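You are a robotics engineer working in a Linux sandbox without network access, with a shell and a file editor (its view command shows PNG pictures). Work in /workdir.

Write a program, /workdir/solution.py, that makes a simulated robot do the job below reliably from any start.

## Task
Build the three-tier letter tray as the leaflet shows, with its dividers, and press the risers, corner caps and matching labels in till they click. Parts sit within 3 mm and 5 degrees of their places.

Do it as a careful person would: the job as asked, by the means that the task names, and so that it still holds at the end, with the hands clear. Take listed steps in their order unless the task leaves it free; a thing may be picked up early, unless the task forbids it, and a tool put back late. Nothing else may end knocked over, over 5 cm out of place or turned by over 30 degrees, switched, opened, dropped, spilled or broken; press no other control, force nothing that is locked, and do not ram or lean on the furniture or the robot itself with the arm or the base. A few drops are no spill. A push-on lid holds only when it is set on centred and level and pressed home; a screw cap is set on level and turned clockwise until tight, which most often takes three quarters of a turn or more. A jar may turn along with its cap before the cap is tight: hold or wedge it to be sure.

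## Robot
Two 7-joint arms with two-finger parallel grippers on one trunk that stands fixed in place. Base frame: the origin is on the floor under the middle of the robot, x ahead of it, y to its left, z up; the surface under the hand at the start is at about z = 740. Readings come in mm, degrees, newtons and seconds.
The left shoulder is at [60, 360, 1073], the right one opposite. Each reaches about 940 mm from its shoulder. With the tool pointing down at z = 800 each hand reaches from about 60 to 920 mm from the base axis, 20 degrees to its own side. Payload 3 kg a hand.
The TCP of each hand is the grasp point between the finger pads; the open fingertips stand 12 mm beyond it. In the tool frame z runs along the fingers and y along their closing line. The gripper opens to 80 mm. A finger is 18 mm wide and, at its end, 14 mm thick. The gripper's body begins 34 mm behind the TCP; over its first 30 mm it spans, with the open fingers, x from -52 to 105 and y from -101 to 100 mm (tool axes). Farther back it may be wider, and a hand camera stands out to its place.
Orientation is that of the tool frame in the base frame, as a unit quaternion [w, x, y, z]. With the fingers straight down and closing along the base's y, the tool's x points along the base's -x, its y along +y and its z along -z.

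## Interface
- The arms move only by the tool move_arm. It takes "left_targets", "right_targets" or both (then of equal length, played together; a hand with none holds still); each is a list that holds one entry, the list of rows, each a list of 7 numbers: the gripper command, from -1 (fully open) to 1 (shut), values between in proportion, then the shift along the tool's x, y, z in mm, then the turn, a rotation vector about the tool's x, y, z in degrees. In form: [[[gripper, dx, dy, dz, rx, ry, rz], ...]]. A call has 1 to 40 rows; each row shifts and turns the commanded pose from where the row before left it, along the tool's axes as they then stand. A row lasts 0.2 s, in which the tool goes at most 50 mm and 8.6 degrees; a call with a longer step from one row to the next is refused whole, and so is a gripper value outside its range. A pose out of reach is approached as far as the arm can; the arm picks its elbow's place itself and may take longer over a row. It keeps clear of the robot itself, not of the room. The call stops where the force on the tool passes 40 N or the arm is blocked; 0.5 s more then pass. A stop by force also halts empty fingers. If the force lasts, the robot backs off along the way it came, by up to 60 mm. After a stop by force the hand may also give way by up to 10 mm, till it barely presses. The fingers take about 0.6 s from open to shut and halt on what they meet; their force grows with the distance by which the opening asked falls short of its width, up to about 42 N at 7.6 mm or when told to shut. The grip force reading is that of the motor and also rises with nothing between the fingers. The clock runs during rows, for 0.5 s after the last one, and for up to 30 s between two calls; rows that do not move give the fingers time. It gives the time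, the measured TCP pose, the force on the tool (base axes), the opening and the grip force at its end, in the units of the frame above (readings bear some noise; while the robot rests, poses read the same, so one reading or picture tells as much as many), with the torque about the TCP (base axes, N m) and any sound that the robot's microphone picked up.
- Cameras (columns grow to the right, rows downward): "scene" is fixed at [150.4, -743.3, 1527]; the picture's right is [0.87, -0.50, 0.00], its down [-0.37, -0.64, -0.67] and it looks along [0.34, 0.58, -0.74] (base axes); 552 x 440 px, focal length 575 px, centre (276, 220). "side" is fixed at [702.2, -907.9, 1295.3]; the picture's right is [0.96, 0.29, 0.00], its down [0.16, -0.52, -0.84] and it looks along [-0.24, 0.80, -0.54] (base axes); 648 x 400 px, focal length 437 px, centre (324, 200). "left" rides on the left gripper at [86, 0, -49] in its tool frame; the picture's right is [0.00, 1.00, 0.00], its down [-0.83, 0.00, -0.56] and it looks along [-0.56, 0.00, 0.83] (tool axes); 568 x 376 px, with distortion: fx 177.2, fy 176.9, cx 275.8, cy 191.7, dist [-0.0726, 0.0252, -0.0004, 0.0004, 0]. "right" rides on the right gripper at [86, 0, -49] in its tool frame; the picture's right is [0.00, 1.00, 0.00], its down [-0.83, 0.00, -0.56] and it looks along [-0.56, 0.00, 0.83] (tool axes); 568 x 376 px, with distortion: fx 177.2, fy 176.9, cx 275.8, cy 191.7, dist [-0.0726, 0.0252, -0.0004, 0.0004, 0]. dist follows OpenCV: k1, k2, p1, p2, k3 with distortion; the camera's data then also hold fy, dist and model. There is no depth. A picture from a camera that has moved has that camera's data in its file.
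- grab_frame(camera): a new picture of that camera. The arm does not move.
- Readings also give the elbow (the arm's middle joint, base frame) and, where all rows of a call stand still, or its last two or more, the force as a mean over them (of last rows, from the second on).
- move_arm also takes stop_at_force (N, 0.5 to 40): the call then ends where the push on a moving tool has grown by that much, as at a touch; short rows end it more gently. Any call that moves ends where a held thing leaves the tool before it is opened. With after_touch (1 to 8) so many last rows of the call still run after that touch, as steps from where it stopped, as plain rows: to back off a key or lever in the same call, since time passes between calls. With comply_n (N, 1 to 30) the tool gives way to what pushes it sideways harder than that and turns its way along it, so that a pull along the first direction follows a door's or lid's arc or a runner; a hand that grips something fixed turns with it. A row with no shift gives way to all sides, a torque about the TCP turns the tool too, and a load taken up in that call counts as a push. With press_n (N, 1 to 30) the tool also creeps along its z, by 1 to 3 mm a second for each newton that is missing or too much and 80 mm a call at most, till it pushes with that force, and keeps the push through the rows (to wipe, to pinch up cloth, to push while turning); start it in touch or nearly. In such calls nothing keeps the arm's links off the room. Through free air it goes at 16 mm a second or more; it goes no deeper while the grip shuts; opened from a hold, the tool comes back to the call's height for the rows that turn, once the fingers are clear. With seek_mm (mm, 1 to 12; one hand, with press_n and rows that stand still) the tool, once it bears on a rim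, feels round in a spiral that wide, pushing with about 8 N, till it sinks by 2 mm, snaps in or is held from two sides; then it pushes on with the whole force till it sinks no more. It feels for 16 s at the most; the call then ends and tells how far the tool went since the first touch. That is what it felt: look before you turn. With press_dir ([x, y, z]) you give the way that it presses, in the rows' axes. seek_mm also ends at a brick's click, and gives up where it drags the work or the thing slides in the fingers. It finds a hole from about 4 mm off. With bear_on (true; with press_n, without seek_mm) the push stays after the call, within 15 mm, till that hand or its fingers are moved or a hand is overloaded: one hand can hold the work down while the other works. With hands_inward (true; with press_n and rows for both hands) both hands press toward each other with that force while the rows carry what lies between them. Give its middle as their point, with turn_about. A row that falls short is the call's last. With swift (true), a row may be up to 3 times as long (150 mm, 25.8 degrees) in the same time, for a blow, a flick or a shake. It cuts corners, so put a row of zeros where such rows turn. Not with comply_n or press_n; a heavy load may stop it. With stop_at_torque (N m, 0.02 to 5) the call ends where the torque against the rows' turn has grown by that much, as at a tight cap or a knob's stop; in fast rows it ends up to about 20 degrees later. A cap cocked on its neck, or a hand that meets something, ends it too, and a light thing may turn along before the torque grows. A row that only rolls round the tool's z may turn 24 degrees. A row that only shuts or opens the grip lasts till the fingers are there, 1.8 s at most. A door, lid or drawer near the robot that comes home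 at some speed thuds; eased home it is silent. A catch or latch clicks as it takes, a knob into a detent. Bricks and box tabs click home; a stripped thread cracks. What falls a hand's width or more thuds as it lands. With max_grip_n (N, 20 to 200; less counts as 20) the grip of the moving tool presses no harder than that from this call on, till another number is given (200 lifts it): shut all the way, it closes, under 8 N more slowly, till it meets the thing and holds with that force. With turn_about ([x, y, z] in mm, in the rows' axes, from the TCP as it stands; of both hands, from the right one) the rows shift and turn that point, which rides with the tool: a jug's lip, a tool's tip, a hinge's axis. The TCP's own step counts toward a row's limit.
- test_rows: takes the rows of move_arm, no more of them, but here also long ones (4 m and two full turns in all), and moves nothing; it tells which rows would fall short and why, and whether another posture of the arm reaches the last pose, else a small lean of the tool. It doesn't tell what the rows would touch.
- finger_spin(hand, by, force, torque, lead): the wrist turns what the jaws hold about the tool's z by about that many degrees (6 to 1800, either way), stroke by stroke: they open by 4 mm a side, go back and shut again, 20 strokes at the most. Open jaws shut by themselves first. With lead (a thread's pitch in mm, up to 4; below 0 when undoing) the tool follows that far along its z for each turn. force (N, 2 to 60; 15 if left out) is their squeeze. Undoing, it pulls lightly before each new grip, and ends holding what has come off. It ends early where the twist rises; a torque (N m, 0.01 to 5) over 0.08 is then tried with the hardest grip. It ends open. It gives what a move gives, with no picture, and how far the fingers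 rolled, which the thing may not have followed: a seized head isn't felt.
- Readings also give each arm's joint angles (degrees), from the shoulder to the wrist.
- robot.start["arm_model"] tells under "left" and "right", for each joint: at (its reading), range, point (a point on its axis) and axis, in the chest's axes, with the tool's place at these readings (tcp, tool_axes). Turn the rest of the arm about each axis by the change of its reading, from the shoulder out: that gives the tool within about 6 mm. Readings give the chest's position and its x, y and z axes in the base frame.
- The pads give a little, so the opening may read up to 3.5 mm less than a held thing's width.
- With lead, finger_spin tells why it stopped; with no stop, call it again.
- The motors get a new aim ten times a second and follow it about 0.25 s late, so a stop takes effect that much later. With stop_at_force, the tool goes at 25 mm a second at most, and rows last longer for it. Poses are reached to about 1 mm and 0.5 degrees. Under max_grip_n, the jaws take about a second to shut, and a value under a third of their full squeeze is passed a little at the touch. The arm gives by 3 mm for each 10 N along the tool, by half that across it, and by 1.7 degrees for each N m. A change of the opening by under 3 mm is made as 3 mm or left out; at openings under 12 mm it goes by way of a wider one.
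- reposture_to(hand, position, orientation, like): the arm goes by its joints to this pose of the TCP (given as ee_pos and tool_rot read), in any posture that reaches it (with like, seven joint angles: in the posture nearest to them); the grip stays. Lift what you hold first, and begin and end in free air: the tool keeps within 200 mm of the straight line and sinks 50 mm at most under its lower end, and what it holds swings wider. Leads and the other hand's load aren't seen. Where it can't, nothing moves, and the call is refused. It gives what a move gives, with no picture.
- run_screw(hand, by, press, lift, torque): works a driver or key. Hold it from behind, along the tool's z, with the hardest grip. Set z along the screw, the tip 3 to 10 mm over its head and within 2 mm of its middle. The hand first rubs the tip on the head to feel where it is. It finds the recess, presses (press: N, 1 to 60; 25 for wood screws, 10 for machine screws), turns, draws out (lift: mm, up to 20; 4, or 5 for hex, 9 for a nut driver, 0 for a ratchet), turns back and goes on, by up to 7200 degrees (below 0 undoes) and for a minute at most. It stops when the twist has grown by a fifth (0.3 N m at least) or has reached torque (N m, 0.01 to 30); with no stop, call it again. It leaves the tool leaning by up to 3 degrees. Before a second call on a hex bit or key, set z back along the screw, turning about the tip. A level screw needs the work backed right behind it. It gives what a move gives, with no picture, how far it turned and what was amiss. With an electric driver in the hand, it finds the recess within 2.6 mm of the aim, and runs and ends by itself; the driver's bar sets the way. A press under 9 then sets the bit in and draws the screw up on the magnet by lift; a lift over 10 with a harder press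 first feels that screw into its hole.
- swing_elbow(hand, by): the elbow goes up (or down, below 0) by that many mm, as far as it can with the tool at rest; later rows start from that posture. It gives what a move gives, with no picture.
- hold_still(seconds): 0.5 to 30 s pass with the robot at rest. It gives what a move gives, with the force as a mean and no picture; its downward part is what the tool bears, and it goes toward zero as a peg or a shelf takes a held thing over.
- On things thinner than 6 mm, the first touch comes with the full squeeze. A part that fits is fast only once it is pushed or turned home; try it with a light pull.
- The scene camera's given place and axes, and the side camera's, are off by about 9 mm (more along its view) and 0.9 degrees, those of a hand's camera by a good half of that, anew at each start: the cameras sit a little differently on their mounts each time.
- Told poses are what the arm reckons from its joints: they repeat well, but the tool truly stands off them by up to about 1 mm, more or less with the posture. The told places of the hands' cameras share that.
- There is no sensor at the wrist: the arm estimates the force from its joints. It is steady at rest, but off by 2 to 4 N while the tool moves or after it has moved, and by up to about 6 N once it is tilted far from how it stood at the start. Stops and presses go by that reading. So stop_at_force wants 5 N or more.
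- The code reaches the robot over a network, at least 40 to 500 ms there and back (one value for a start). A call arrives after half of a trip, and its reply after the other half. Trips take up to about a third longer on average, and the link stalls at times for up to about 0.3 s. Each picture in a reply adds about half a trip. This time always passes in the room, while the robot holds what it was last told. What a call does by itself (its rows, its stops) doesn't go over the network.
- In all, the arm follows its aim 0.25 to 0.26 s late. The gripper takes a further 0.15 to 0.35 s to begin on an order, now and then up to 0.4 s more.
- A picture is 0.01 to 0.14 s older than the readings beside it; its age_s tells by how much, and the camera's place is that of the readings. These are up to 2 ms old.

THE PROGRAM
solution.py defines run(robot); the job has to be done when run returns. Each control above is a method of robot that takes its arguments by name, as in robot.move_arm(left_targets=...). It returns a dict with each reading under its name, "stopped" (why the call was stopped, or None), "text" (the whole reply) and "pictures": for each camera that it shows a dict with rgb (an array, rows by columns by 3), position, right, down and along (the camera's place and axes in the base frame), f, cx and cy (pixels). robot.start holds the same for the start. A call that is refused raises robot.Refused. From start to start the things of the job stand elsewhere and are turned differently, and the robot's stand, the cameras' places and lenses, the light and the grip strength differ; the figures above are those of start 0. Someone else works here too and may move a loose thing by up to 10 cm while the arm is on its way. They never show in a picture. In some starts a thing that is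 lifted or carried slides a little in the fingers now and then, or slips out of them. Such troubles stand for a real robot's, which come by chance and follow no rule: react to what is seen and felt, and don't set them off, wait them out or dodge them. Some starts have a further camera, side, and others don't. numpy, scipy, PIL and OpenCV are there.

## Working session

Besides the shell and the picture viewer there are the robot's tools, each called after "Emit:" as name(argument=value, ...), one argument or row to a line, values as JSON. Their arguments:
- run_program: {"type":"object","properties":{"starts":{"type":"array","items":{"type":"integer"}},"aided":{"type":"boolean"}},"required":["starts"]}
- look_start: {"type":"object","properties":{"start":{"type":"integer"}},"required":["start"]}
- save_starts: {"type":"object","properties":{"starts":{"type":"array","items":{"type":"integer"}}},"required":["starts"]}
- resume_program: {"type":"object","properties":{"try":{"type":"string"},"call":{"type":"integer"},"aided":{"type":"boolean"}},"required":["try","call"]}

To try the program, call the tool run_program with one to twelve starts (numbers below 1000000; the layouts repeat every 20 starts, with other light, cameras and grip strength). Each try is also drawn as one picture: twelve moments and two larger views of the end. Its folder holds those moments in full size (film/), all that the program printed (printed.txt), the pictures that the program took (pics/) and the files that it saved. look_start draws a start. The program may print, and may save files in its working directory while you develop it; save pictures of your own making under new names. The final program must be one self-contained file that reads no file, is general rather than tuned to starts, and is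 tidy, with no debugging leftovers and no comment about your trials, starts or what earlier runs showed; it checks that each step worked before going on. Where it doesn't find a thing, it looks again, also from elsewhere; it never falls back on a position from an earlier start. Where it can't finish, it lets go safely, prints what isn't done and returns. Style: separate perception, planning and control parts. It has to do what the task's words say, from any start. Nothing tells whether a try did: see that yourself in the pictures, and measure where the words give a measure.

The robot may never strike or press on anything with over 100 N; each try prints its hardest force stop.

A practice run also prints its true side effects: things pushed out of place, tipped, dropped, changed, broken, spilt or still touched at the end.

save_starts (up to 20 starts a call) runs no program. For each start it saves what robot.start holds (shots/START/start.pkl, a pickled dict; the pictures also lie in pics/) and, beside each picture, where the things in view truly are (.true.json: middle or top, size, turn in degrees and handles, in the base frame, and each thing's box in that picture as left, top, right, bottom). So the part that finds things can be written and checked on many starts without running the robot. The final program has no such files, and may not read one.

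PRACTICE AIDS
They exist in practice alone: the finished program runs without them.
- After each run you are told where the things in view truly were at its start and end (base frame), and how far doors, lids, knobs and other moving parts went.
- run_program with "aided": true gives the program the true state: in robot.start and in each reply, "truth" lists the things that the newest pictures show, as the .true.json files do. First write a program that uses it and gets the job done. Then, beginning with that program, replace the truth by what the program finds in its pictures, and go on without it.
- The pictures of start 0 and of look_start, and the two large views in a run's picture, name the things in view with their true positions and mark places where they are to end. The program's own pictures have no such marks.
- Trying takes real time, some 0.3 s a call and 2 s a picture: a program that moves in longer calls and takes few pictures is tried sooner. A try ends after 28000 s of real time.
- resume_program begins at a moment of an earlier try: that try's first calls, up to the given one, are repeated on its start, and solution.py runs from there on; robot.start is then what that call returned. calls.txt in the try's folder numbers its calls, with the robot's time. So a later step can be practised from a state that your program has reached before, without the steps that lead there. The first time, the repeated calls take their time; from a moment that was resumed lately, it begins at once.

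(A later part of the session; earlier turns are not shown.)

```bash
cd /workdir && wc -l src/*.py && cat src/00_head.py src/10_geometry.py
```

```text
    35 src/00_head.py
   395 src/10_geometry.py
   315 src/20_vision.py
   446 src/30_scene.py
   374 src/40_planning.py
   160 src/50_control.py
   170 src/55_lookout.py
   251 src/60_job.py
  2146 total
"""Build the three-tier letter tray in the order of its leaflet.

Lengths are in mm, angles in degrees, forces in newtons. A pose is a 4x4 matrix.

  geometry    poses, and the shapes of the parts and of the hand
  perception  finds the parts in the hand cameras' pictures and fits their edges
  planning    chooses grasps and routes that keep the hand clear of everything
  control     moves the arms and feels for contact
  job         the leaflet's steps, each checked before the next
"""
import collections
import contextlib
import copy
import functools
import itertools

import cv2
import numpy as np
from scipy.ndimage import maximum_filter
from scipy.optimize import minimize
from scipy.spatial import ConvexHull
from scipy.spatial.transform import Rotation


class Trouble(Exception):
    """A step did not go as it should have."""


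class OutOfReach(Trouble):
    """An arm could not follow its rows."""


class Lost(Exception):
    """The job cannot go on."""


# ======================================================================== geometry

UP = np.array([0.0, 0.0, 1.0])
SELF = np.eye(4)
TABLE_Z = 740.0


def pose(xyz=(0, 0, 0), yaw=0.0):
    c, s = np.cos(np.radians(yaw)), np.sin(np.radians(yaw))
    return np.array([[c, -s, 0, xyz[0]], [s, c, 0, xyz[1]], [0, 0, 1, xyz[2]], [0, 0, 0, 1]])


def pitched(angle):
    return twist([0, 0, 0, 0, angle, 0])


def twist(vector):
    """The pose with this shift (first three) and rotation vector (last three)."""
    matrix = np.eye(4)
    matrix[:3, :3] = Rotation.from_rotvec(np.asarray(vector[3:6], float), degrees=True).as_matrix()
    matrix[:3, 3] = vector[:3]
    return matrix


def untwist(matrix):
    return np.r_[matrix[:3, 3], Rotation.from_matrix(matrix[:3, :3]).as_rotvec(degrees=True)]


def inv(matrix):
    result = np.eye(4)
    result[:3, :3] = matrix[:3, :3].T
    result[:3, 3] = -matrix[:3, :3].T @ matrix[:3, 3]
    return result


def apply(matrix, points):
    return np.asarray(points, float) @ matrix[:3, :3].T + matrix[:3, 3]


def shifted(matrix, offset):
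    return pose(offset) @ matrix


def raised(matrix, height):
    return shifted(matrix, height * UP)


def nudged(matrix, vector):
    """Shift a pose and turn it about its own origin, both in the outer axes."""
    result = matrix.copy()
    result[:3, :3] = twist(vector)[:3, :3] @ matrix[:3, :3]
    result[:3, 3] += vector[:3]
    return result


def difference(a, b):
    """The vector that nudges pose b onto pose a."""
    turn = Rotation.from_matrix(a[:3, :3] @ b[:3, :3].T).as_rotvec(degrees=True)
    return np.r_[a[:3, 3] - b[:3, 3], turn]


def wrap(angle):
    return (angle + 180.0) % 360.0 - 180.0


def yaw_of(matrix):
    return np.degrees(np.arctan2(matrix[1, 0], matrix[0, 0]))


def at_height(matrix, z):
    return raised(matrix, z - matrix[2, 3])


def tilt_of(matrix):
    return np.degrees(np.arccos(np.clip(matrix[2, 2], -1, 1)))


def levelled(matrix, z):
    return pose((*matrix[:2, 3], z), yaw_of(matrix))


def tool_pose(xyz, yaw=0.0, pitch=0.0):
    """A tool that points down. At yaw 0 its camera is on the robot's side; pitch raises the camera."""
    return pose(xyz, yaw) @ pitched(pitch + 180)


def heading(tool):
    """The yaw that a tool would have if it were tipped straight down."""
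    return np.degrees(np.arctan2(-tool[1, 0] - tool[0, 1], tool[1, 1] - tool[0, 0]))


def lean(tool):
    """The rotation vector by which a tool is tipped from pointing straight down."""
    axis = np.array([tool[1, 2], -tool[0, 2], 0.0])
    return axis / (norm(axis) + 1e-9) * np.degrees(np.arctan2(norm(axis), -tool[2, 2]))


def norm(vectors):
    return np.linalg.norm(vectors, axis=-1)


class Edges:
    """Sample points on edges, with their tangents.

    dark points to the side known to be darker (or is zero), twin leads to a close parallel
    edge (or is zero), and weight says how far the edge is to be trusted.
    """

    FIELDS = ("point", "tangent", "dark", "twin", "weight")

    def __init__(self, point, tangent, dark=(0, 0, 0), twin=(0, 0, 0), weight=1.0):
        self.point = np.asarray(point, float).reshape(-1, 3)
        self.tangent, self.dark, self.twin = (
            np.broadcast_to(np.asarray(v, float), self.point.shape) for v in (tangent, dark, twin))
        self.weight = np.broadcast_to(np.asarray(weight, float), len(self.point))

    @staticmethod
    def join(parts):
        return Edges(*(np.concatenate([getattr(p, name) for p in parts]) for name in Edges.FIELDS))

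    @staticmethod
    def line(a, b, step=1.5, **kind):
        a, b = np.array(a, float), np.array(b, float)
        count = max(2, int(norm(b - a) / step))
        return Edges(a + (b - a) * ((np.arange(count) + 0.5) / count)[:, None], (b - a) / count, **kind)

    @staticmethod
    def ring(centre, radius, span=(0, 360), hole=False, step=1.0, **kind):
        arc = np.radians(span[1] - span[0])
        count = max(2, int(np.ceil(arc * radius / step)))
        angle = np.radians(span[0]) + arc * (np.arange(count) + 0.5) / count
        out = np.c_[np.cos(angle), np.sin(angle), np.zeros(count)]
        return Edges(np.array(centre) + radius * out, np.cross(UP, out) * arc * radius / count,
                     dark=-out * hole, **kind)

    def moved(self, matrix):
        turn = matrix[:3, :3].T
        return Edges(apply(matrix, self.point), self.tangent @ turn, self.dark @ turn,
                     self.twin @ turn, self.weight)

    def only(self, keep):
        return Edges(*(getattr(self, name)[keep] for name in Edges.FIELDS))


class Shape:
    """A rigid thing made of boxes and upright cones, with the edges that show in a picture."""

    def __init__(self, boxes=(), cones=(), edges=()):
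        self.boxes = np.sort(np.array(boxes, float).reshape(-1, 3, 2), axis=2)   # per axis: from, to
        self.cones = np.array(cones, float).reshape(-1, 6)                        # x, y, z0, z1, r0, r1
        self.edges = Edges.join(edges) if edges else None
        self.wires, self.skin = self._surface()
        self.hull = self.wires[ConvexHull(self.wires).vertices]
        self.low, self.high = self.hull.min(0), self.hull.max(0)
        self.middle = (self.low + self.high) / 2

    def _surface(self, step=5.0):
        """Points along the creases and round sides, and points spread over the whole surface."""
        wires, faces = [], []
        for box in self.boxes:
            axes = [np.linspace(lo, hi, 2 + int((hi - lo) / step)) for lo, hi in box]
            grid = np.stack(np.meshgrid(*axes, indexing="ij"), -1).reshape(-1, 3)
            on_face = (grid[:, :, None] == box).any(2)
            on_grid = (np.round(grid / step) % 3 == 0).any(1)
            wires.append(grid[on_face.sum(1) >= 2])
            faces.append(grid[(on_face.sum(1) == 1) & on_grid])
        for x, y, z0, z1, r0, r1 in self.cones:
            for share in np.linspace(0, 1, 2 + int((z1 - z0) / step)):
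                radius = r0 + share * (r1 - r0)
                wires.append(Edges.ring((x, y, z0 + share * (z1 - z0)), radius, step=min(step, radius)).point)
        return np.vstack(wires), np.vstack(wires + faces)

    def edges_from(self, eye):
        return self.edges

    def hides(self, eye, points, margin):
        """Which points this shape, grown by margin, hides from the eye."""
        way = points - eye
        hidden = np.zeros(len(points), bool)
        with np.errstate(all="ignore"):
            for box in self.boxes:
                t0, t1 = (box[:, 0] - margin - eye) / way, (box[:, 1] + margin - eye) / way
                enter, leave = np.minimum(t0, t1).max(1), np.maximum(t0, t1).min(1)
                hidden |= (enter < leave) & (enter < 1) & (leave > 0)
            for x, y, z0, z1, r0, r1 in self.cones:
                offset, radius = eye[:2] - (x, y), min(r0, r1) + margin
                a, b = (way[:, :2] ** 2).sum(1), way[:, :2] @ offset
                root = np.sqrt(b * b - a * (offset @ offset - radius ** 2))
                t0, t1 = (z0 - margin - eye[2]) / way[:, 2], (z1 + margin - eye[2]) / way[:, 2]
                enter = np.maximum((-b - root) / a, np.minimum(t0, t1))
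                leave = np.minimum((-b + root) / a, np.maximum(t0, t1))
                hidden |= (enter < leave) & (enter < 1) & (leave > 0)
        return hidden

    def distance(self, points):
        """How far the nearest of the points is from this shape; below zero if it is inside."""
        gaps = [np.maximum(self.boxes[:, :, :1] - points.T, points.T - self.boxes[:, :, 1:])]
        for x, y, z0, z1, r0, r1 in self.cones:
            across = np.hypot(points[:, 0] - x, points[:, 1] - y) - max(r0, r1)
            gaps.append([[across, z0 - points[:, 2], points[:, 2] - z1]])
        gaps = np.concatenate(gaps)
        return (np.sqrt((np.maximum(gaps, 0) ** 2).sum(1)) + np.minimum(gaps.max(1), 0)).min(initial=np.inf)


class Turned(Shape):
    """A part that is round about its z axis. Its profile lists (z, radius) from the bottom up."""

    def __init__(self, *profile):
        super().__init__(cones=[(0, 0, z0, z1, r0, r1) for (z0, r0), (z1, r1) in zip(profile, profile[1:]) if z1 > z0])
        self.profile = np.array([(profile[0][0], 0), *profile, (profile[-1][0], 0)], float)

    def edges_from(self, eye):
        """Its outline as seen from this point, and its sharp rims."""
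        (z, r), (dz, dr) = self.profile.T, np.diff(self.profile, axis=0).T
        toward = np.degrees(np.arctan2(eye[1], eye[0]))
        limit = (dz * r[:-1] + dr * (eye[2] - z[:-1])) / (dz * norm(eye[:2]) + 1e-9)
        facing = np.degrees(np.arccos(np.clip(limit, -1, 1)))        # how far round each face is seen
        bends = np.diff(np.degrees(np.arctan2(dz, dr)))
        parts = []
        for k, side in itertools.product(range(len(dz)), (-1, 1)):
            if 0 < facing[k] < 180:
                out = pose(yaw=toward + side * facing[k])[:3, 0]
                parts.append(Edges.line(r[k] * out + z[k] * UP, r[k + 1] * out + z[k + 1] * UP, 1.0, weight=0.7))
            if k and bends[k - 1] > 0:
                least, most = sorted(facing[k - 1:k + 1])
                span = toward + side * np.array([least * (bends[k - 1] < 60), most])
                if abs(span[1] - span[0]) > 3:
                    parts.append(Edges.ring(z[k] * UP, r[k], sorted(span), step=0.7))
        return Edges.join(parts)


def outline(xs, ys, z, inside_dark=False, trim=1.0, step=1.5, **kind):
    """The four edges of a level rectangle."""
    edges = []
    for sign, x, y in zip((1, -1), xs, ys):
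        edges.append(Edges.line((x, ys[0] + trim, z), (x, ys[1] - trim, z), min(step, 1.0),
                                dark=(sign * inside_dark, 0, 0), **kind))
        edges.append(Edges.line((xs[0] + trim, y, z), (xs[1] - trim, y, z), step,
                                dark=(0, sign * inside_dark, 0), **kind))
    return edges


def strip(a, b, across, **kind):
    """Both edges of a narrow face whose middle runs from a to b."""
    half = np.array(across, float) / 2
    return [Edges.line(a + s * half, b + s * half, twin=-2 * s * half, **kind) for s in (-1, 1)]


# A tray's origin is under the middle of its floor, and its label pocket is at -y.
TRAY_HEIGHT, TRAY_FLOOR, TEAL_FEET = 30.0, 2.5, 2.0
WALL_X, WALL_Y, WALL = 79.6, 109.3, 2.7
CORNERS = [(-88.0, -98.0), (88.0, -98.0), (-88.0, 98.0), (88.0, 98.0)]
POCKET_Y, POCKET_TOP, POCKET_FLOOR = -115.6, 13.8, 6.0
SLOT_YS, RIB_TOP = (-30.0, 39.8), 27.0
RISER_PIN, RISER_BODY, RISER_TOP = 8.0, 42.0, 53.8
CAP_PIN, CAP_HEAD = 7.5, 11.5
LABEL_SIZE, DIVIDER_SIZE = (48.0, 5.0, 28.0), (155.0, 3.0, 38.0)
RACK_SIZE, RACK_ROW, RACK_DEPTH = (330.0, 90.0, 14.0), 27.0, 8.0
RACK_HOLES, RACK_LABELS, RACK_DIVIDER = (-125.0, -75.0, -25.0, 25.0, 75.0, 125.0), (-128.0, -49.0), 78.0
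LEAFLET_SIZE, LEAFLET_LEAN = (425.0, 300.0), 30.0


def tray_shape(ribbed=False):
    top, half = TRAY_HEIGHT, WALL / 2
    width, length = WALL_X + half, WALL_Y + half
    boxes = [[(-width, width), (-length, length), (0, TRAY_FLOOR)],
             [(-width, width), (WALL_Y - half, length), (0, top)],
             [(-width, width), (-length - 1, half - WALL_Y), (0, POCKET_TOP)],
             [(-29, 29), (-122, -length), (0, POCKET_TOP)]]
    edges = outline((-24.4, 24.4), (POCKET_Y - 2.8, POCKET_Y + 2.8), POCKET_TOP, inside_dark=True)
    edges += strip((-76, WALL_Y, top), (76, WALL_Y, top), (0, WALL, 0), step=4, weight=0.4)
    edges.append(Edges.line((-26, -121.1, POCKET_TOP), (26, -121.1, POCKET_TOP), 3, weight=0.4))
    for s in (-1, 1):
        edges += strip((s * 31, -WALL_Y, POCKET_TOP), (s * 76, -WALL_Y, POCKET_TOP), (0, WALL, 0), step=4, weight=0.4)
        boxes.append([(s * (WALL_X - half), s * width), (-length, length), (0, top)])
        edges += strip((s * WALL_X, -88, top), (s * WALL_X, 88, top), (WALL, 0, 0), step=4, weight=0.4)
        for y, side in itertools.product(SLOT_YS * ribbed, (-1, 1)):
            boxes.append([(s * 72.3, s * WALL_X), (y + side * 2.1, y + side * 4.65), (0, RIB_TOP)])
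    for x, y in CORNERS:
        outward = 0 if x > 0 else 180
        edges.append(Edges.ring((x, y, top), 4.05, hole=True, step=0.8))
        edges.append(Edges.ring((x, y, top), 9.0, (outward - 120, outward + 120)))
    return Shape(boxes, [(x, y, 0, top, 9, 9) for x, y in CORNERS], edges)


def plate_shape(size, panel=()):
    """A label or divider standing on its lower edge, with its length along x. panel is drawn on both faces."""
    x, y, top = size[0] / 2, size[1] / 2, size[2]
    edges = [edge.moved(twist([0, s * y, 0, 90, 0, 0])) for edge in panel for s in (-1, 1)]
    for z in (0, top):
        edges += strip((1 - x, 0, z), (x - 1, 0, z), (0, 2 * y, 0))
        edges += [Edges.line((s * x, 0.5 - y, z), (s * x, y - 0.5, z), step=0.5) for s in (-1, 1)]
    for s in (-1, 1):
        edges += strip((s * x, 0, 1), (s * x, 0, top - 1), (0, 2 * y, 0), step=1.0)
    return Shape([[(-x, x), (-y, y), (0, top)]], edges=edges)


def rack_shape():
    """The dark block that the small parts stand in; its origin is in the middle of its top."""
    x, y = RACK_SIZE[0] / 2, RACK_SIZE[1] / 2
    edges = outline((-x, x), (-y, y), 0, step=3) + outline((-x, x), (-y, y), -RACK_SIZE[2], True, step=3, weight=0.5)
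    return Shape([[(-x, x), (-y, y), (-RACK_SIZE[2], 0)]], edges=edges)


def leaflet_shape():
    """The board on its stand, with z up the board from the middle of its lower edge and x into it."""
    y, top = LEAFLET_SIZE[0] / 2, LEAFLET_SIZE[1]
    edges = [Edges.line((0, -y, 1), (0, y, 1), 5, dark=(0, 0, -1))]
    edges += [Edges.line((0, s * y, 0), (0, s * y, top), 5, dark=(0, s, 0)) for s in (-1, 1)]
    return Shape([[(0, 40), (-y, y), (0, top)]], edges=edges)


# The hand, in the tool's frame.
PAD_X, PAD_TOP, PAD_TIP, PAD_THICKNESS, FINGER_TIP = 9.64, -4.5, 9.7, 9.2, 12.0
PINCH = pose((0, 0, 4))         # what a part turns about between the pads
PALM = Shape([[(-24, 24), (-101, 101), (-112, -34)]])
HAND = Shape([PALM.boxes[0], [(-52, -24), (-17, 17), (-81, -42)], [(66, 113), (-22, 22), (-85, -36)],
              [(24, 75), (-6, 6), (-98, -64)], [(0, 68), (0, 90), (-160, -110)]], [(0, 0, -300, -108, 46, 46)])
WRIST = Shape([[(-46, 140), (-60, 50), (-295, -155)], [(55, 121), (0, 132), (-262, -153)],     # x is toward the shoulder
               [(33, 143), (0, 132), (-250, -166)]])


@functools.lru_cache(maxsize=None)
def fingers(opening):
    """Both fingers at this opening. Their edges are those of the pads."""
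    boxes, edges = [], []
    for s in (-1, 1):
        for x, (y0, y1), zs in ((9.6, (0, 14.5), (-6, FINGER_TIP)), (10, (8, 20), (-13, -6)),
                                (11, (12, 26), (-22, -13)), (12, (10, 26.5), (-34, -22))):
            boxes.append([(-x, x), (s * (opening / 2 + y0), s * (opening / 2 + y1)), zs])
        inner, outer = s * (opening / 2 + 1.5), s * (opening / 2 + PAD_THICKNESS)
        edges += [Edges.line((PAD_X, inner, PAD_TIP), (PAD_X, outer - s, PAD_TIP), 0.7, dark=(0, 0, -1)),
                  Edges.line((-PAD_X, inner, PAD_TOP), (-PAD_X, outer - s, PAD_TOP), 0.7, dark=(1, 0, 0)),
                  Edges.line((PAD_X, outer, PAD_TOP + 1), (PAD_X, outer, PAD_TIP - 1), 1.0, dark=(0, -s, 0)),
                  Edges.line((PAD_X - 2, outer, PAD_TOP), (1 - PAD_X, outer, PAD_TOP), 1.5, dark=(0, -s, 0))]
    return Shape(boxes, edges=edges)


TRAY, RIBBED_TRAY = tray_shape(), tray_shape(ribbed=True)
RACK, LEAFLET = rack_shape(), leaflet_shape()
HOLE = Shape(cones=[(0, 0, -RACK_DEPTH, -1, 4, 4)], edges=[Edges.ring((0, 0, 0), 4.1, hole=True, step=0.8)])
# A riser's or a cap's origin is in the middle of the shoulder over its lower pin.
RISER = Turned((-RISER_PIN, 2.8), (2 - RISER_PIN, 3.9), (0, 3.9), (0, 7), (RISER_BODY, 7), (RISER_BODY, 3.7),
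               (RISER_TOP - 5, 3.7), (RISER_TOP, 1.5))
CAP = Turned((-CAP_PIN, 2.7), (1.5 - CAP_PIN, 3.55), (0, 3.55), (0, 9), (CAP_HEAD - 2.5, 9), (CAP_HEAD - 0.7, 8.3),
             (CAP_HEAD, 6.5))
CAP_RESTS = (0, 50, 90, 180)            # its tilt on its pin, on pin and rim, on its side, on its head
LABEL = plate_shape(LABEL_SIZE, outline((-20.3, 20.3), (10.5, 24.9), 0, weight=0.4))
DIVIDER = plate_shape(DIVIDER_SIZE)
TRAYS = (TRAY, RIBBED_TRAY)


def lowest(shape, where):
    return apply(where, shape.hull)[:, 2].min()


def resting(shape, turned, xy, floor):
    """The pose of a shape that is turned like this, has its middle over xy and touches the height floor."""
    where = shifted(turned, (*(xy - apply(turned, shape.middle)[:2]), 0))
    return raised(where, floor - lowest(shape, where))


class Thing:
    """Something on the table. Its pose is kept relative to whatever it stands in or is held by."""

    def __init__(self, name, shape, local, parent=None):
        self.name, self.shape, self.local, self.parent = name, shape, local, parent
        self.fitted = False             # it is in its place in the letter tray
        self.sure = True                # it has not moved since it was last seen
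        self.row = None                 # of a rack: the y of its holes

    @property
    def pose(self):
        return self.local if self.parent is None else self.parent.pose @ self.local

    @pose.setter
    def pose(self, value):
        self.local = value if self.parent is None else inv(self.parent.pose) @ value

    @property
    def middle(self):
        return apply(self.pose, self.shape.middle)

    @property
    def root(self):
        return self.parent.root if isinstance(self.parent, Thing) else self

    def attach(self, parent, local=None):
        world = self.pose
        self.parent = parent
        if local is None:
            self.pose = world
        else:
            self.local = local
```

```bash
cd /workdir && cat src/20_vision.py
```

```text
# ====================================================================== perception

NOMINAL_MOUNT = np.array([[0, -0.8268, -0.5625, 86.0], [1, 0, 0, 0], [0, -0.5625, 0.8268, -48.3], [0, 0, 0, 1]])
DIRECTIONS = np.radians(np.arange(8) * 22.5)
COARSE, FINE = (8, 6, 4, 3, 2, 1.5, 1.5), (3, 2, 1.5, 1.5)


class View:
    """One picture of a hand's camera. mount is where that camera really sits on the tool."""

    def __init__(self, picture, opening, mount=NOMINAL_MOUNT, offset=(0, 0, 0)):
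        told = np.eye(4)
        told[:3, :3] = Rotation.from_matrix(np.c_[picture["right"], picture["down"], picture["along"]]).as_matrix()
        told[:3, 3] = np.array(picture["position"]) - offset
        self.tool = told @ inv(NOMINAL_MOUNT)
        self.mount, self.fingers = mount, fingers(round(opening, 1))
        self.image = np.asarray(picture["rgb"], np.float32)
        self.focal = np.array([picture["f"], picture.get("fy", picture["f"])])
        self.centre = np.array([picture["cx"], picture["cy"]]) - 0.5
        self.lens = np.array(picture.get("dist", np.zeros(5)), float)

    @property
    def camera(self):
        return self.tool @ self.mount

    def project(self, points):
        local = apply(inv(self.camera), points)
        depth = np.maximum(local[..., 2], 0.3 * norm(local[..., :2]) + 1e-6)
        x, y = local[..., 0] / depth, local[..., 1] / depth
        k1, k2, p1, p2, k3 = self.lens
        r2 = x * x + y * y
        scale = 1 + r2 * (k1 + r2 * (k2 + r2 * k3))
        return np.stack([x * scale + 2 * p1 * x * y + p2 * (r2 + 2 * x * x),
                         y * scale + p1 * (r2 + 2 * y * y) + 2 * p2 * x * y], -1) * self.focal + self.centre

    def on_level(self, pixels, z):
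        """Where the rays of these pixels meet the height z."""
        if not len(pixels):
            return np.zeros((0, 3))
        flat = cv2.undistortPoints(((pixels - self.centre) / self.focal)[:, None], np.eye(3), self.lens)[:, 0]
        rays = np.c_[flat, np.ones(len(flat))] @ self.camera[:3, :3].T
        return self.camera[:3, 3] + rays * (z - self.camera[2, 3]) / np.minimum(rays[:, 2:], -1e-3)

    def sample(self, pixels):
        pixels = pixels.astype(np.float32)
        return cv2.remap(self.image, pixels[..., 0], pixels[..., 1], cv2.INTER_CUBIC, None, cv2.BORDER_REPLICATE)

    def colours(self, points):
        return self.sample(self.project(points)[None])[0]

    def sees(self, points, blockers=(), hand_margin=0.7):
        """Which points lie in the picture, behind neither the hand nor the (shape, pose, margin) given."""
        pixels, eye = self.project(points), self.camera[:3, 3]
        seen = ((pixels > 3) & (pixels < np.array(self.image.shape[1::-1]) - 4)).all(1)
        for shape, where, margin in [(PALM, self.tool, hand_margin), (self.fingers, self.tool, hand_margin), *blockers]:
            if seen.any():
                back = inv(where)
                seen[seen] = ~shape.hides(apply(back, eye), apply(back, points[seen]), margin)
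        return seen

    def edginess(self):
        """For each of eight directions, how clearly an edge runs that way through each pixel (0 to 255)."""
        smooth = cv2.GaussianBlur(self.image, (0, 0), 0.6)
        dx, dy = (cv2.Sobel(smooth, -1, *order, scale=1 / 8) for order in ((1, 0), (0, 1)))
        xx, xy, yy = (dx * dx).sum(2), (dx * dy).sum(2), (dy * dy).sum(2)
        total = xx + yy + max(36.0, 12 * float(np.median(xx + yy)))
        return np.array([np.clip(255 * ((yy - xx) * np.cos(2 * a) - 2 * xy * np.sin(2 * a)) / total, 0, 255)
                         for a in DIRECTIONS], np.uint8)

    def without(self, placed_shapes):
        """A copy of this view whose edginess leaves out the hand and the edges of these shapes."""
        rows, columns = self.image.shape[:2]
        pixels = np.stack(np.meshgrid(np.arange(2.0, columns, 4), np.arange(2.0, rows, 4)), -1)
        boards = [(shape, where, 5) for shape, where in placed_shapes if shape is LEAFLET]
        hidden = ~self.sees(self.on_level(pixels.reshape(-1, 2), TABLE_Z), boards, hand_margin=1.5)
        blank = cv2.resize(hidden.reshape(pixels.shape[:2]).astype(np.uint8), (columns, rows))
        wires = np.vstack([apply(where, shape.wires) for shape, where in placed_shapes])
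        wires = wires[self.sees(wires, [(shape, where, -1) for shape, where in placed_shapes])]
        blank[tuple(np.rint(self.project(wires)).astype(int).T[::-1])] = 1
        other = copy.copy(self)
        other.edginess = self.edginess * (1 - cv2.dilate(blank, np.ones((5, 5))))
        return other

    def edge_grid(self, xs, ys, z):
        """The edginess of a level grid of points, by the direction that an edge has on the table."""
        pixels = self.project(np.stack(np.meshgrid(xs, ys, [z], indexing="ij"), -1)[:, :, 0])
        along_x, along_y = np.gradient(pixels, axis=(0, 1))
        size = np.array(self.image.shape[1::-1])
        inside = ((pixels > 1) & (pixels < size - 2)).all(-1)
        if not inside.any():
            return np.zeros((8, *inside.shape), np.uint8)
        blur = np.ones([1 + 2 * int(np.percentile(norm(along_x[inside]), 80) / 2)] * 2, np.uint8)
        edginess = np.array([cv2.dilate(channel, blur) for channel in self.edginess])
        column, row = np.moveaxis(np.clip(np.rint(pixels), 0, size - 1).astype(int), -1, 0)
        return np.array([edginess[direction_of(np.cos(a) * along_x + np.sin(a) * along_y), row, column] * inside
                         for a in DIRECTIONS])


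def direction_of(vectors):
    return np.rint(np.arctan2(vectors[..., 1], vectors[..., 0]) / DIRECTIONS[1]).astype(int) % 8


class Match:
    """Model edges compared with a picture: how far across each lies the picture's nearest edge."""

    def __init__(self, view, edges, reach):
        self.point = edges.point
        self.pixel = view.project(edges.point)
        slope = np.stack([view.project(edges.point + 0.05 * axis) - self.pixel for axis in np.eye(3)], -1) / 0.05
        along = np.einsum("nij,nj->ni", slope, edges.tangent)
        length = norm(along) + 1e-9
        self.normal = np.c_[along[:, 1], -along[:, 0]] / length[:, None]
        self.slope = np.einsum("ni,nij->nj", self.normal, slope)
        twin_gap = np.abs((self.slope * edges.twin).sum(1))
        blurred = np.where(norm(edges.twin) > 0, np.clip((twin_gap - 1.5) / 2.5, 0.2, 1) ** 2, 1)
        self.share = edges.weight * np.minimum(length, 1.5)
        self.offset, self.contrast = self._search(view, np.sign((self.slope * edges.dark).sum(1)), reach)
        self.weight = self.share * self.contrast ** 2 / (self.contrast ** 2 + 15 ** 2) * (blurred if reach < 3.5 else 1)

    def _search(self, view, dark_side, reach):
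        if not len(self.point):
            return np.zeros(0), np.zeros(0)
        steps = np.arange(-reach - 1.0, reach + 1.01, 0.5)
        line = self.pixel[:, None] + steps[:, None] * self.normal[:, None]
        sideways = self.normal[:, None, ::-1] * (-1, 1)
        profile = sum(view.sample(line + k * sideways) for k in (-0.8, 0, 0.8)) / 3
        change = profile[:, 2:] - profile[:, :-2]
        strength, steps = norm(change), steps[1:-1]
        middle = strength[:, 1:-1]
        peak = (middle >= strength[:, 2:]) & (middle > strength[:, :-2])
        peak &= change[:, 1:-1].sum(2) * dark_side[:, None] <= 0
        merit = peak * np.sqrt(middle) * np.exp(-(steps[1:-1] / reach) ** 2)
        best, rows = merit.argmax(1) + 1, np.arange(len(merit))
        before, at, after = (strength[rows, best + k] for k in (-1, 0, 1))
        offset = steps[best] + 0.25 * (before - after) / np.minimum(before - 2 * at + after, -1e-6)
        found = merit.max(1) > 0
        return offset * found, at * found

    def jacobian(self, frame):
        """Pixels per mm and per degree of the model's motion, along and about the axes of frame."""
        slope = self.slope @ frame[:3, :3]
        return np.c_[slope, np.radians(np.cross(apply(inv(frame), self.point), slope))]

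    @property
    def agreeing(self):
        return (self.share * (np.abs(self.offset) < 0.7) * np.clip(self.contrast / 8 - 0.5, 0, 1)).sum()


def solve_robustly(jacobian, offset, weight, reach, drift, spread):
    """The step that best explains the offsets, given how far each unknown has drifted and may spread."""
    step, prior = np.zeros(len(spread)), 1 / np.asarray(spread, float) ** 2
    for _ in range(6):
        trust = weight / (1 + ((offset - jacobian @ step) / (0.3 * reach)) ** 2) / 0.5 ** 2
        information = jacobian.T @ (jacobian * trust[:, None]) + np.diag(prior)
        step = np.linalg.solve(information, jacobian.T @ (trust * offset) - prior * drift)
    return step, np.linalg.inv(information)


def visible_edges(view, group, others):
    """The edges of the (shape, pose) pairs in group that neither they nor the others hide."""
    eye = view.camera[:3, 3]
    edges = Edges.join([shape.edges_from(apply(inv(where), eye)).moved(where) for shape, where in group])
    blockers = [(s, p, -0.3) for s, p in group] + [(s, p, 1.2) for s, p in others]
    return edges.only(view.sees(edges.point, blockers))


def match_group(view, group, others, reach):
    return Match(view, visible_edges(view, group, others), reach)


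def match_pads(view, reach):
    return Match(view, view.fingers.edges.moved(view.tool), reach)


class Fit:
    """The pose at which a rigid group of shapes best agrees with some views.

    members are (shape, pose in the group); spread is how far the guess may be off, along and
    about its own axes. score is the share of the visible edges that the pictures confirm.
    """

    def __init__(self, members, guess, views, spread, reaches=FINE, others=()):
        self.pose = guess
        for reach in reaches:
            group = [(shape, self.pose @ local) for shape, local in members]
            matches = [match_group(view, group, others, reach) for view in views]
            step, covariance = solve_robustly(
                np.vstack([m.jacobian(self.pose) for m in matches]),
                np.concatenate([m.offset for m in matches]), np.concatenate([m.weight for m in matches]),
                reach, untwist(inv(guess) @ self.pose), spread)
            self.pose = self.pose @ twist(step)
        self.matches = matches
        self.support = sum(m.agreeing for m in matches)
        self.score = self.support / max(sum(m.share.sum() for m in matches), 1.0)
        self.merit = self.score * self.support / (self.support + 20)
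        self.error = np.sqrt(np.diag(covariance))


def sweep(templates, guess, reach, turn, cell, count):
    """Slide and turn level edges over the table; give the poses at which the pictures show them best.

    templates are (edges as they lie at guess, the views to look in).
    """
    steps = np.ceil(np.broadcast_to(reach, 2) / cell).astype(int)
    radius = max(norm(edges.point[:, :2] - guess[:2, 3]).max(initial=cell) for edges, _ in templates)
    yaws = np.linspace(-turn, turn, 1 + 2 * int(np.ceil(np.radians(turn) * radius / cell)))
    scores = np.zeros((len(yaws), *(2 * steps + 1)), np.float32)
    for edges, views in templates:
        heights = np.rint(edges.point[:, 2] / (3 * cell))
        for height in np.unique(heights):
            layer = edges.only(heights == height)
            turned = [layer.moved(nudged(guess, [0, 0, 0, 0, 0, yaw]) @ inv(guess)) for yaw in yaws]
            cells = np.rint((np.array([t.point[:, :2] for t in turned]) - guess[:2, 3]) / cell).astype(int)
            low, high = cells.min((0, 1)), cells.max((0, 1))
            xs, ys = (guess[k, 3] + cell * np.arange(low[k] - steps[k], high[k] + steps[k] + 1) for k in (0, 1))
            grid = np.max([view.edge_grid(xs, ys, layer.point[:, 2].mean()) for view in views], axis=0)
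            windows = np.lib.stride_tricks.sliding_window_view(grid, scores.shape[1:], axis=(1, 2))
            for score, t, (i, j) in zip(scores, turned, np.moveaxis(cells - low, 2, 1)):
                score += np.einsum("n,nij->ij", layer.weight.astype(np.float32), windows[direction_of(t.tangent), i, j])
    return [nudged(guess, [*((peak[1:] - steps) * cell), 0, 0, 0, yaws[peak[0]]])
            for peak in highest_peaks(scores, count)]


def best_shifts(sightings, reach, cell, count=1):
    """The shifts at which the pictures show some edges best.

    sightings are (view, edges, frame); shifts and their reach go along the axes of each frame.
    """
    axes = [cell * np.arange(-np.ceil(r / cell), np.ceil(r / cell) + 1) for r in reach]
    shifts = np.stack(np.meshgrid(*axes, indexing="ij"), -1)
    scores = np.zeros(shifts.shape[:3])
    for view, edges, frame in sightings:
        edginess = np.array([cv2.blur(cv2.dilate(channel, np.ones((3, 3))), (3, 3)) for channel in view.edginess])
        directions = direction_of(view.project(edges.point + 0.1 * edges.tangent) - view.project(edges.point))
        for point, direction, weight in zip(edges.point, directions, edges.weight):
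            pixels = np.rint(view.project(point + shifts @ frame[:3, :3].T)).astype(int)
            column, row = np.moveaxis(np.clip(pixels, 0, np.array(edginess.shape[:0:-1]) - 1), -1, 0)
            scores += weight * edginess[direction, row, column]
    return shifts[tuple(highest_peaks(scores, count).T)]


def highest_peaks(scores, count):
    peaks = np.argwhere(scores == maximum_filter(scores, 5, mode="nearest"))
    return peaks[np.argsort(-scores[tuple(peaks.T)])[:count]]


def level_edges(edges, most):
    """At most so many of the edges that run level."""
    level = np.flatnonzero(np.abs(edges.tangent[:, 2]) < 0.2 * norm(edges.tangent))
    return edges.only(level[::1 + len(level) // most])


def locate(members, guess, views, reach, turn, spread, others=()):
    """The best fit of a group that stands within reach mm and turn degrees of the guess."""
    group = [(shape, guess @ local) for shape, local in members]
    templates = [(level_edges(visible_edges(view, group, others), 200), [view]) for view in views]
    distance = min(norm(view.camera[:3, 3] - e.point).min(initial=400) for (e, _), view in zip(templates, views))
    cell = max(distance / 130, reach / 12)
    unmoved = Fit(members, guess, views, spread, FINE, others)
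    moved = max((Fit(members, g, views, spread, FINE, others) for g in sweep(templates, guess, reach, turn, cell, 4)),
                key=lambda fit: fit.merit)
    return moved if moved.merit > 1.08 * unmoved.merit else unmoved


def find_mount(views):
    """Where a camera roughly sits on its tool, from how its finger pads show."""
    pads = [(v, v.fingers.edges.only(slice(None, None, 3)).moved(v.tool), v.tool) for v in views]
    shift = best_shifts(pads, (21, 18, 21), 1.5)[0]
    for view in views:
        view.mount = shifted(view.mount, -shift)
    return calibrate(views, [])


def calibrate(views, sightings):
    """Where a camera sits on its tool, from its own finger pads and from trays seen from several sides.

    sightings are (tray, its views). The trays' poses are refined along with the camera's.
    """
    guesses = [tray.pose for tray, _ in sightings]
    told = [view.tool for view in views]
    correction = views[0].mount @ inv(NOMINAL_MOUNT)
    count = 6 * (1 + len(sightings) + len(views))
    spread = np.r_[[5, 5, 5, 1, 1, 1], [20, 20, 3, 0.1, 0.1, 5] * len(sightings), ([0.3] * 3 + [0.06] * 3) * len(views)]
    for reach in (5, 4, 3, 2, 2, 1.5, 1.5, 1.5):
        blocks = []
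        for view in views:
            match = match_pads(view, min(reach, 3))
            blocks.append((match, {0: -match.jacobian(view.tool)}))
        for index, (tray, tray_views) in enumerate(sightings):
            for view in tray_views:
                match = match_group(view, [(tray.shape, tray.pose)], (), reach)
                moved = -match.jacobian(view.tool)
                blocks.append((match, {0: moved, 1 + index: match.jacobian(tray.pose),
                                       1 + len(sightings) + views.index(view): moved}))
        rows = []
        for match, columns in blocks:
            rows.append(np.zeros((len(match.offset), count)))
            for index, block in columns.items():
                rows[-1][:, 6 * index:6 * index + 6] = block
        drift = np.concatenate([untwist(correction)]
                               + [untwist(inv(g) @ tray.pose) for g, (tray, _) in zip(guesses, sightings)]
                               + [untwist(inv(t) @ view.tool) for t, view in zip(told, views)])
        step, _ = solve_robustly(np.vstack(rows), np.concatenate([m.offset for m, _ in blocks]),
                                 np.concatenate([m.weight for m, _ in blocks]), reach, drift, spread)
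        steps = [twist(s) for s in step.reshape(-1, 6)]
        correction = steps[0] @ correction
        for (tray, _), move in zip(sightings, steps[1:]):
            tray.pose = tray.pose @ move
        for view, move in zip(views, steps[1 + len(sightings):]):
            view.tool, view.mount = view.tool @ move, correction @ NOMINAL_MOUNT
    pads = [match_pads(view, 1.5) for view in views]
    return correction @ NOMINAL_MOUNT, sum(m.agreeing for m in pads) / sum(m.share.sum() for m in pads)
```

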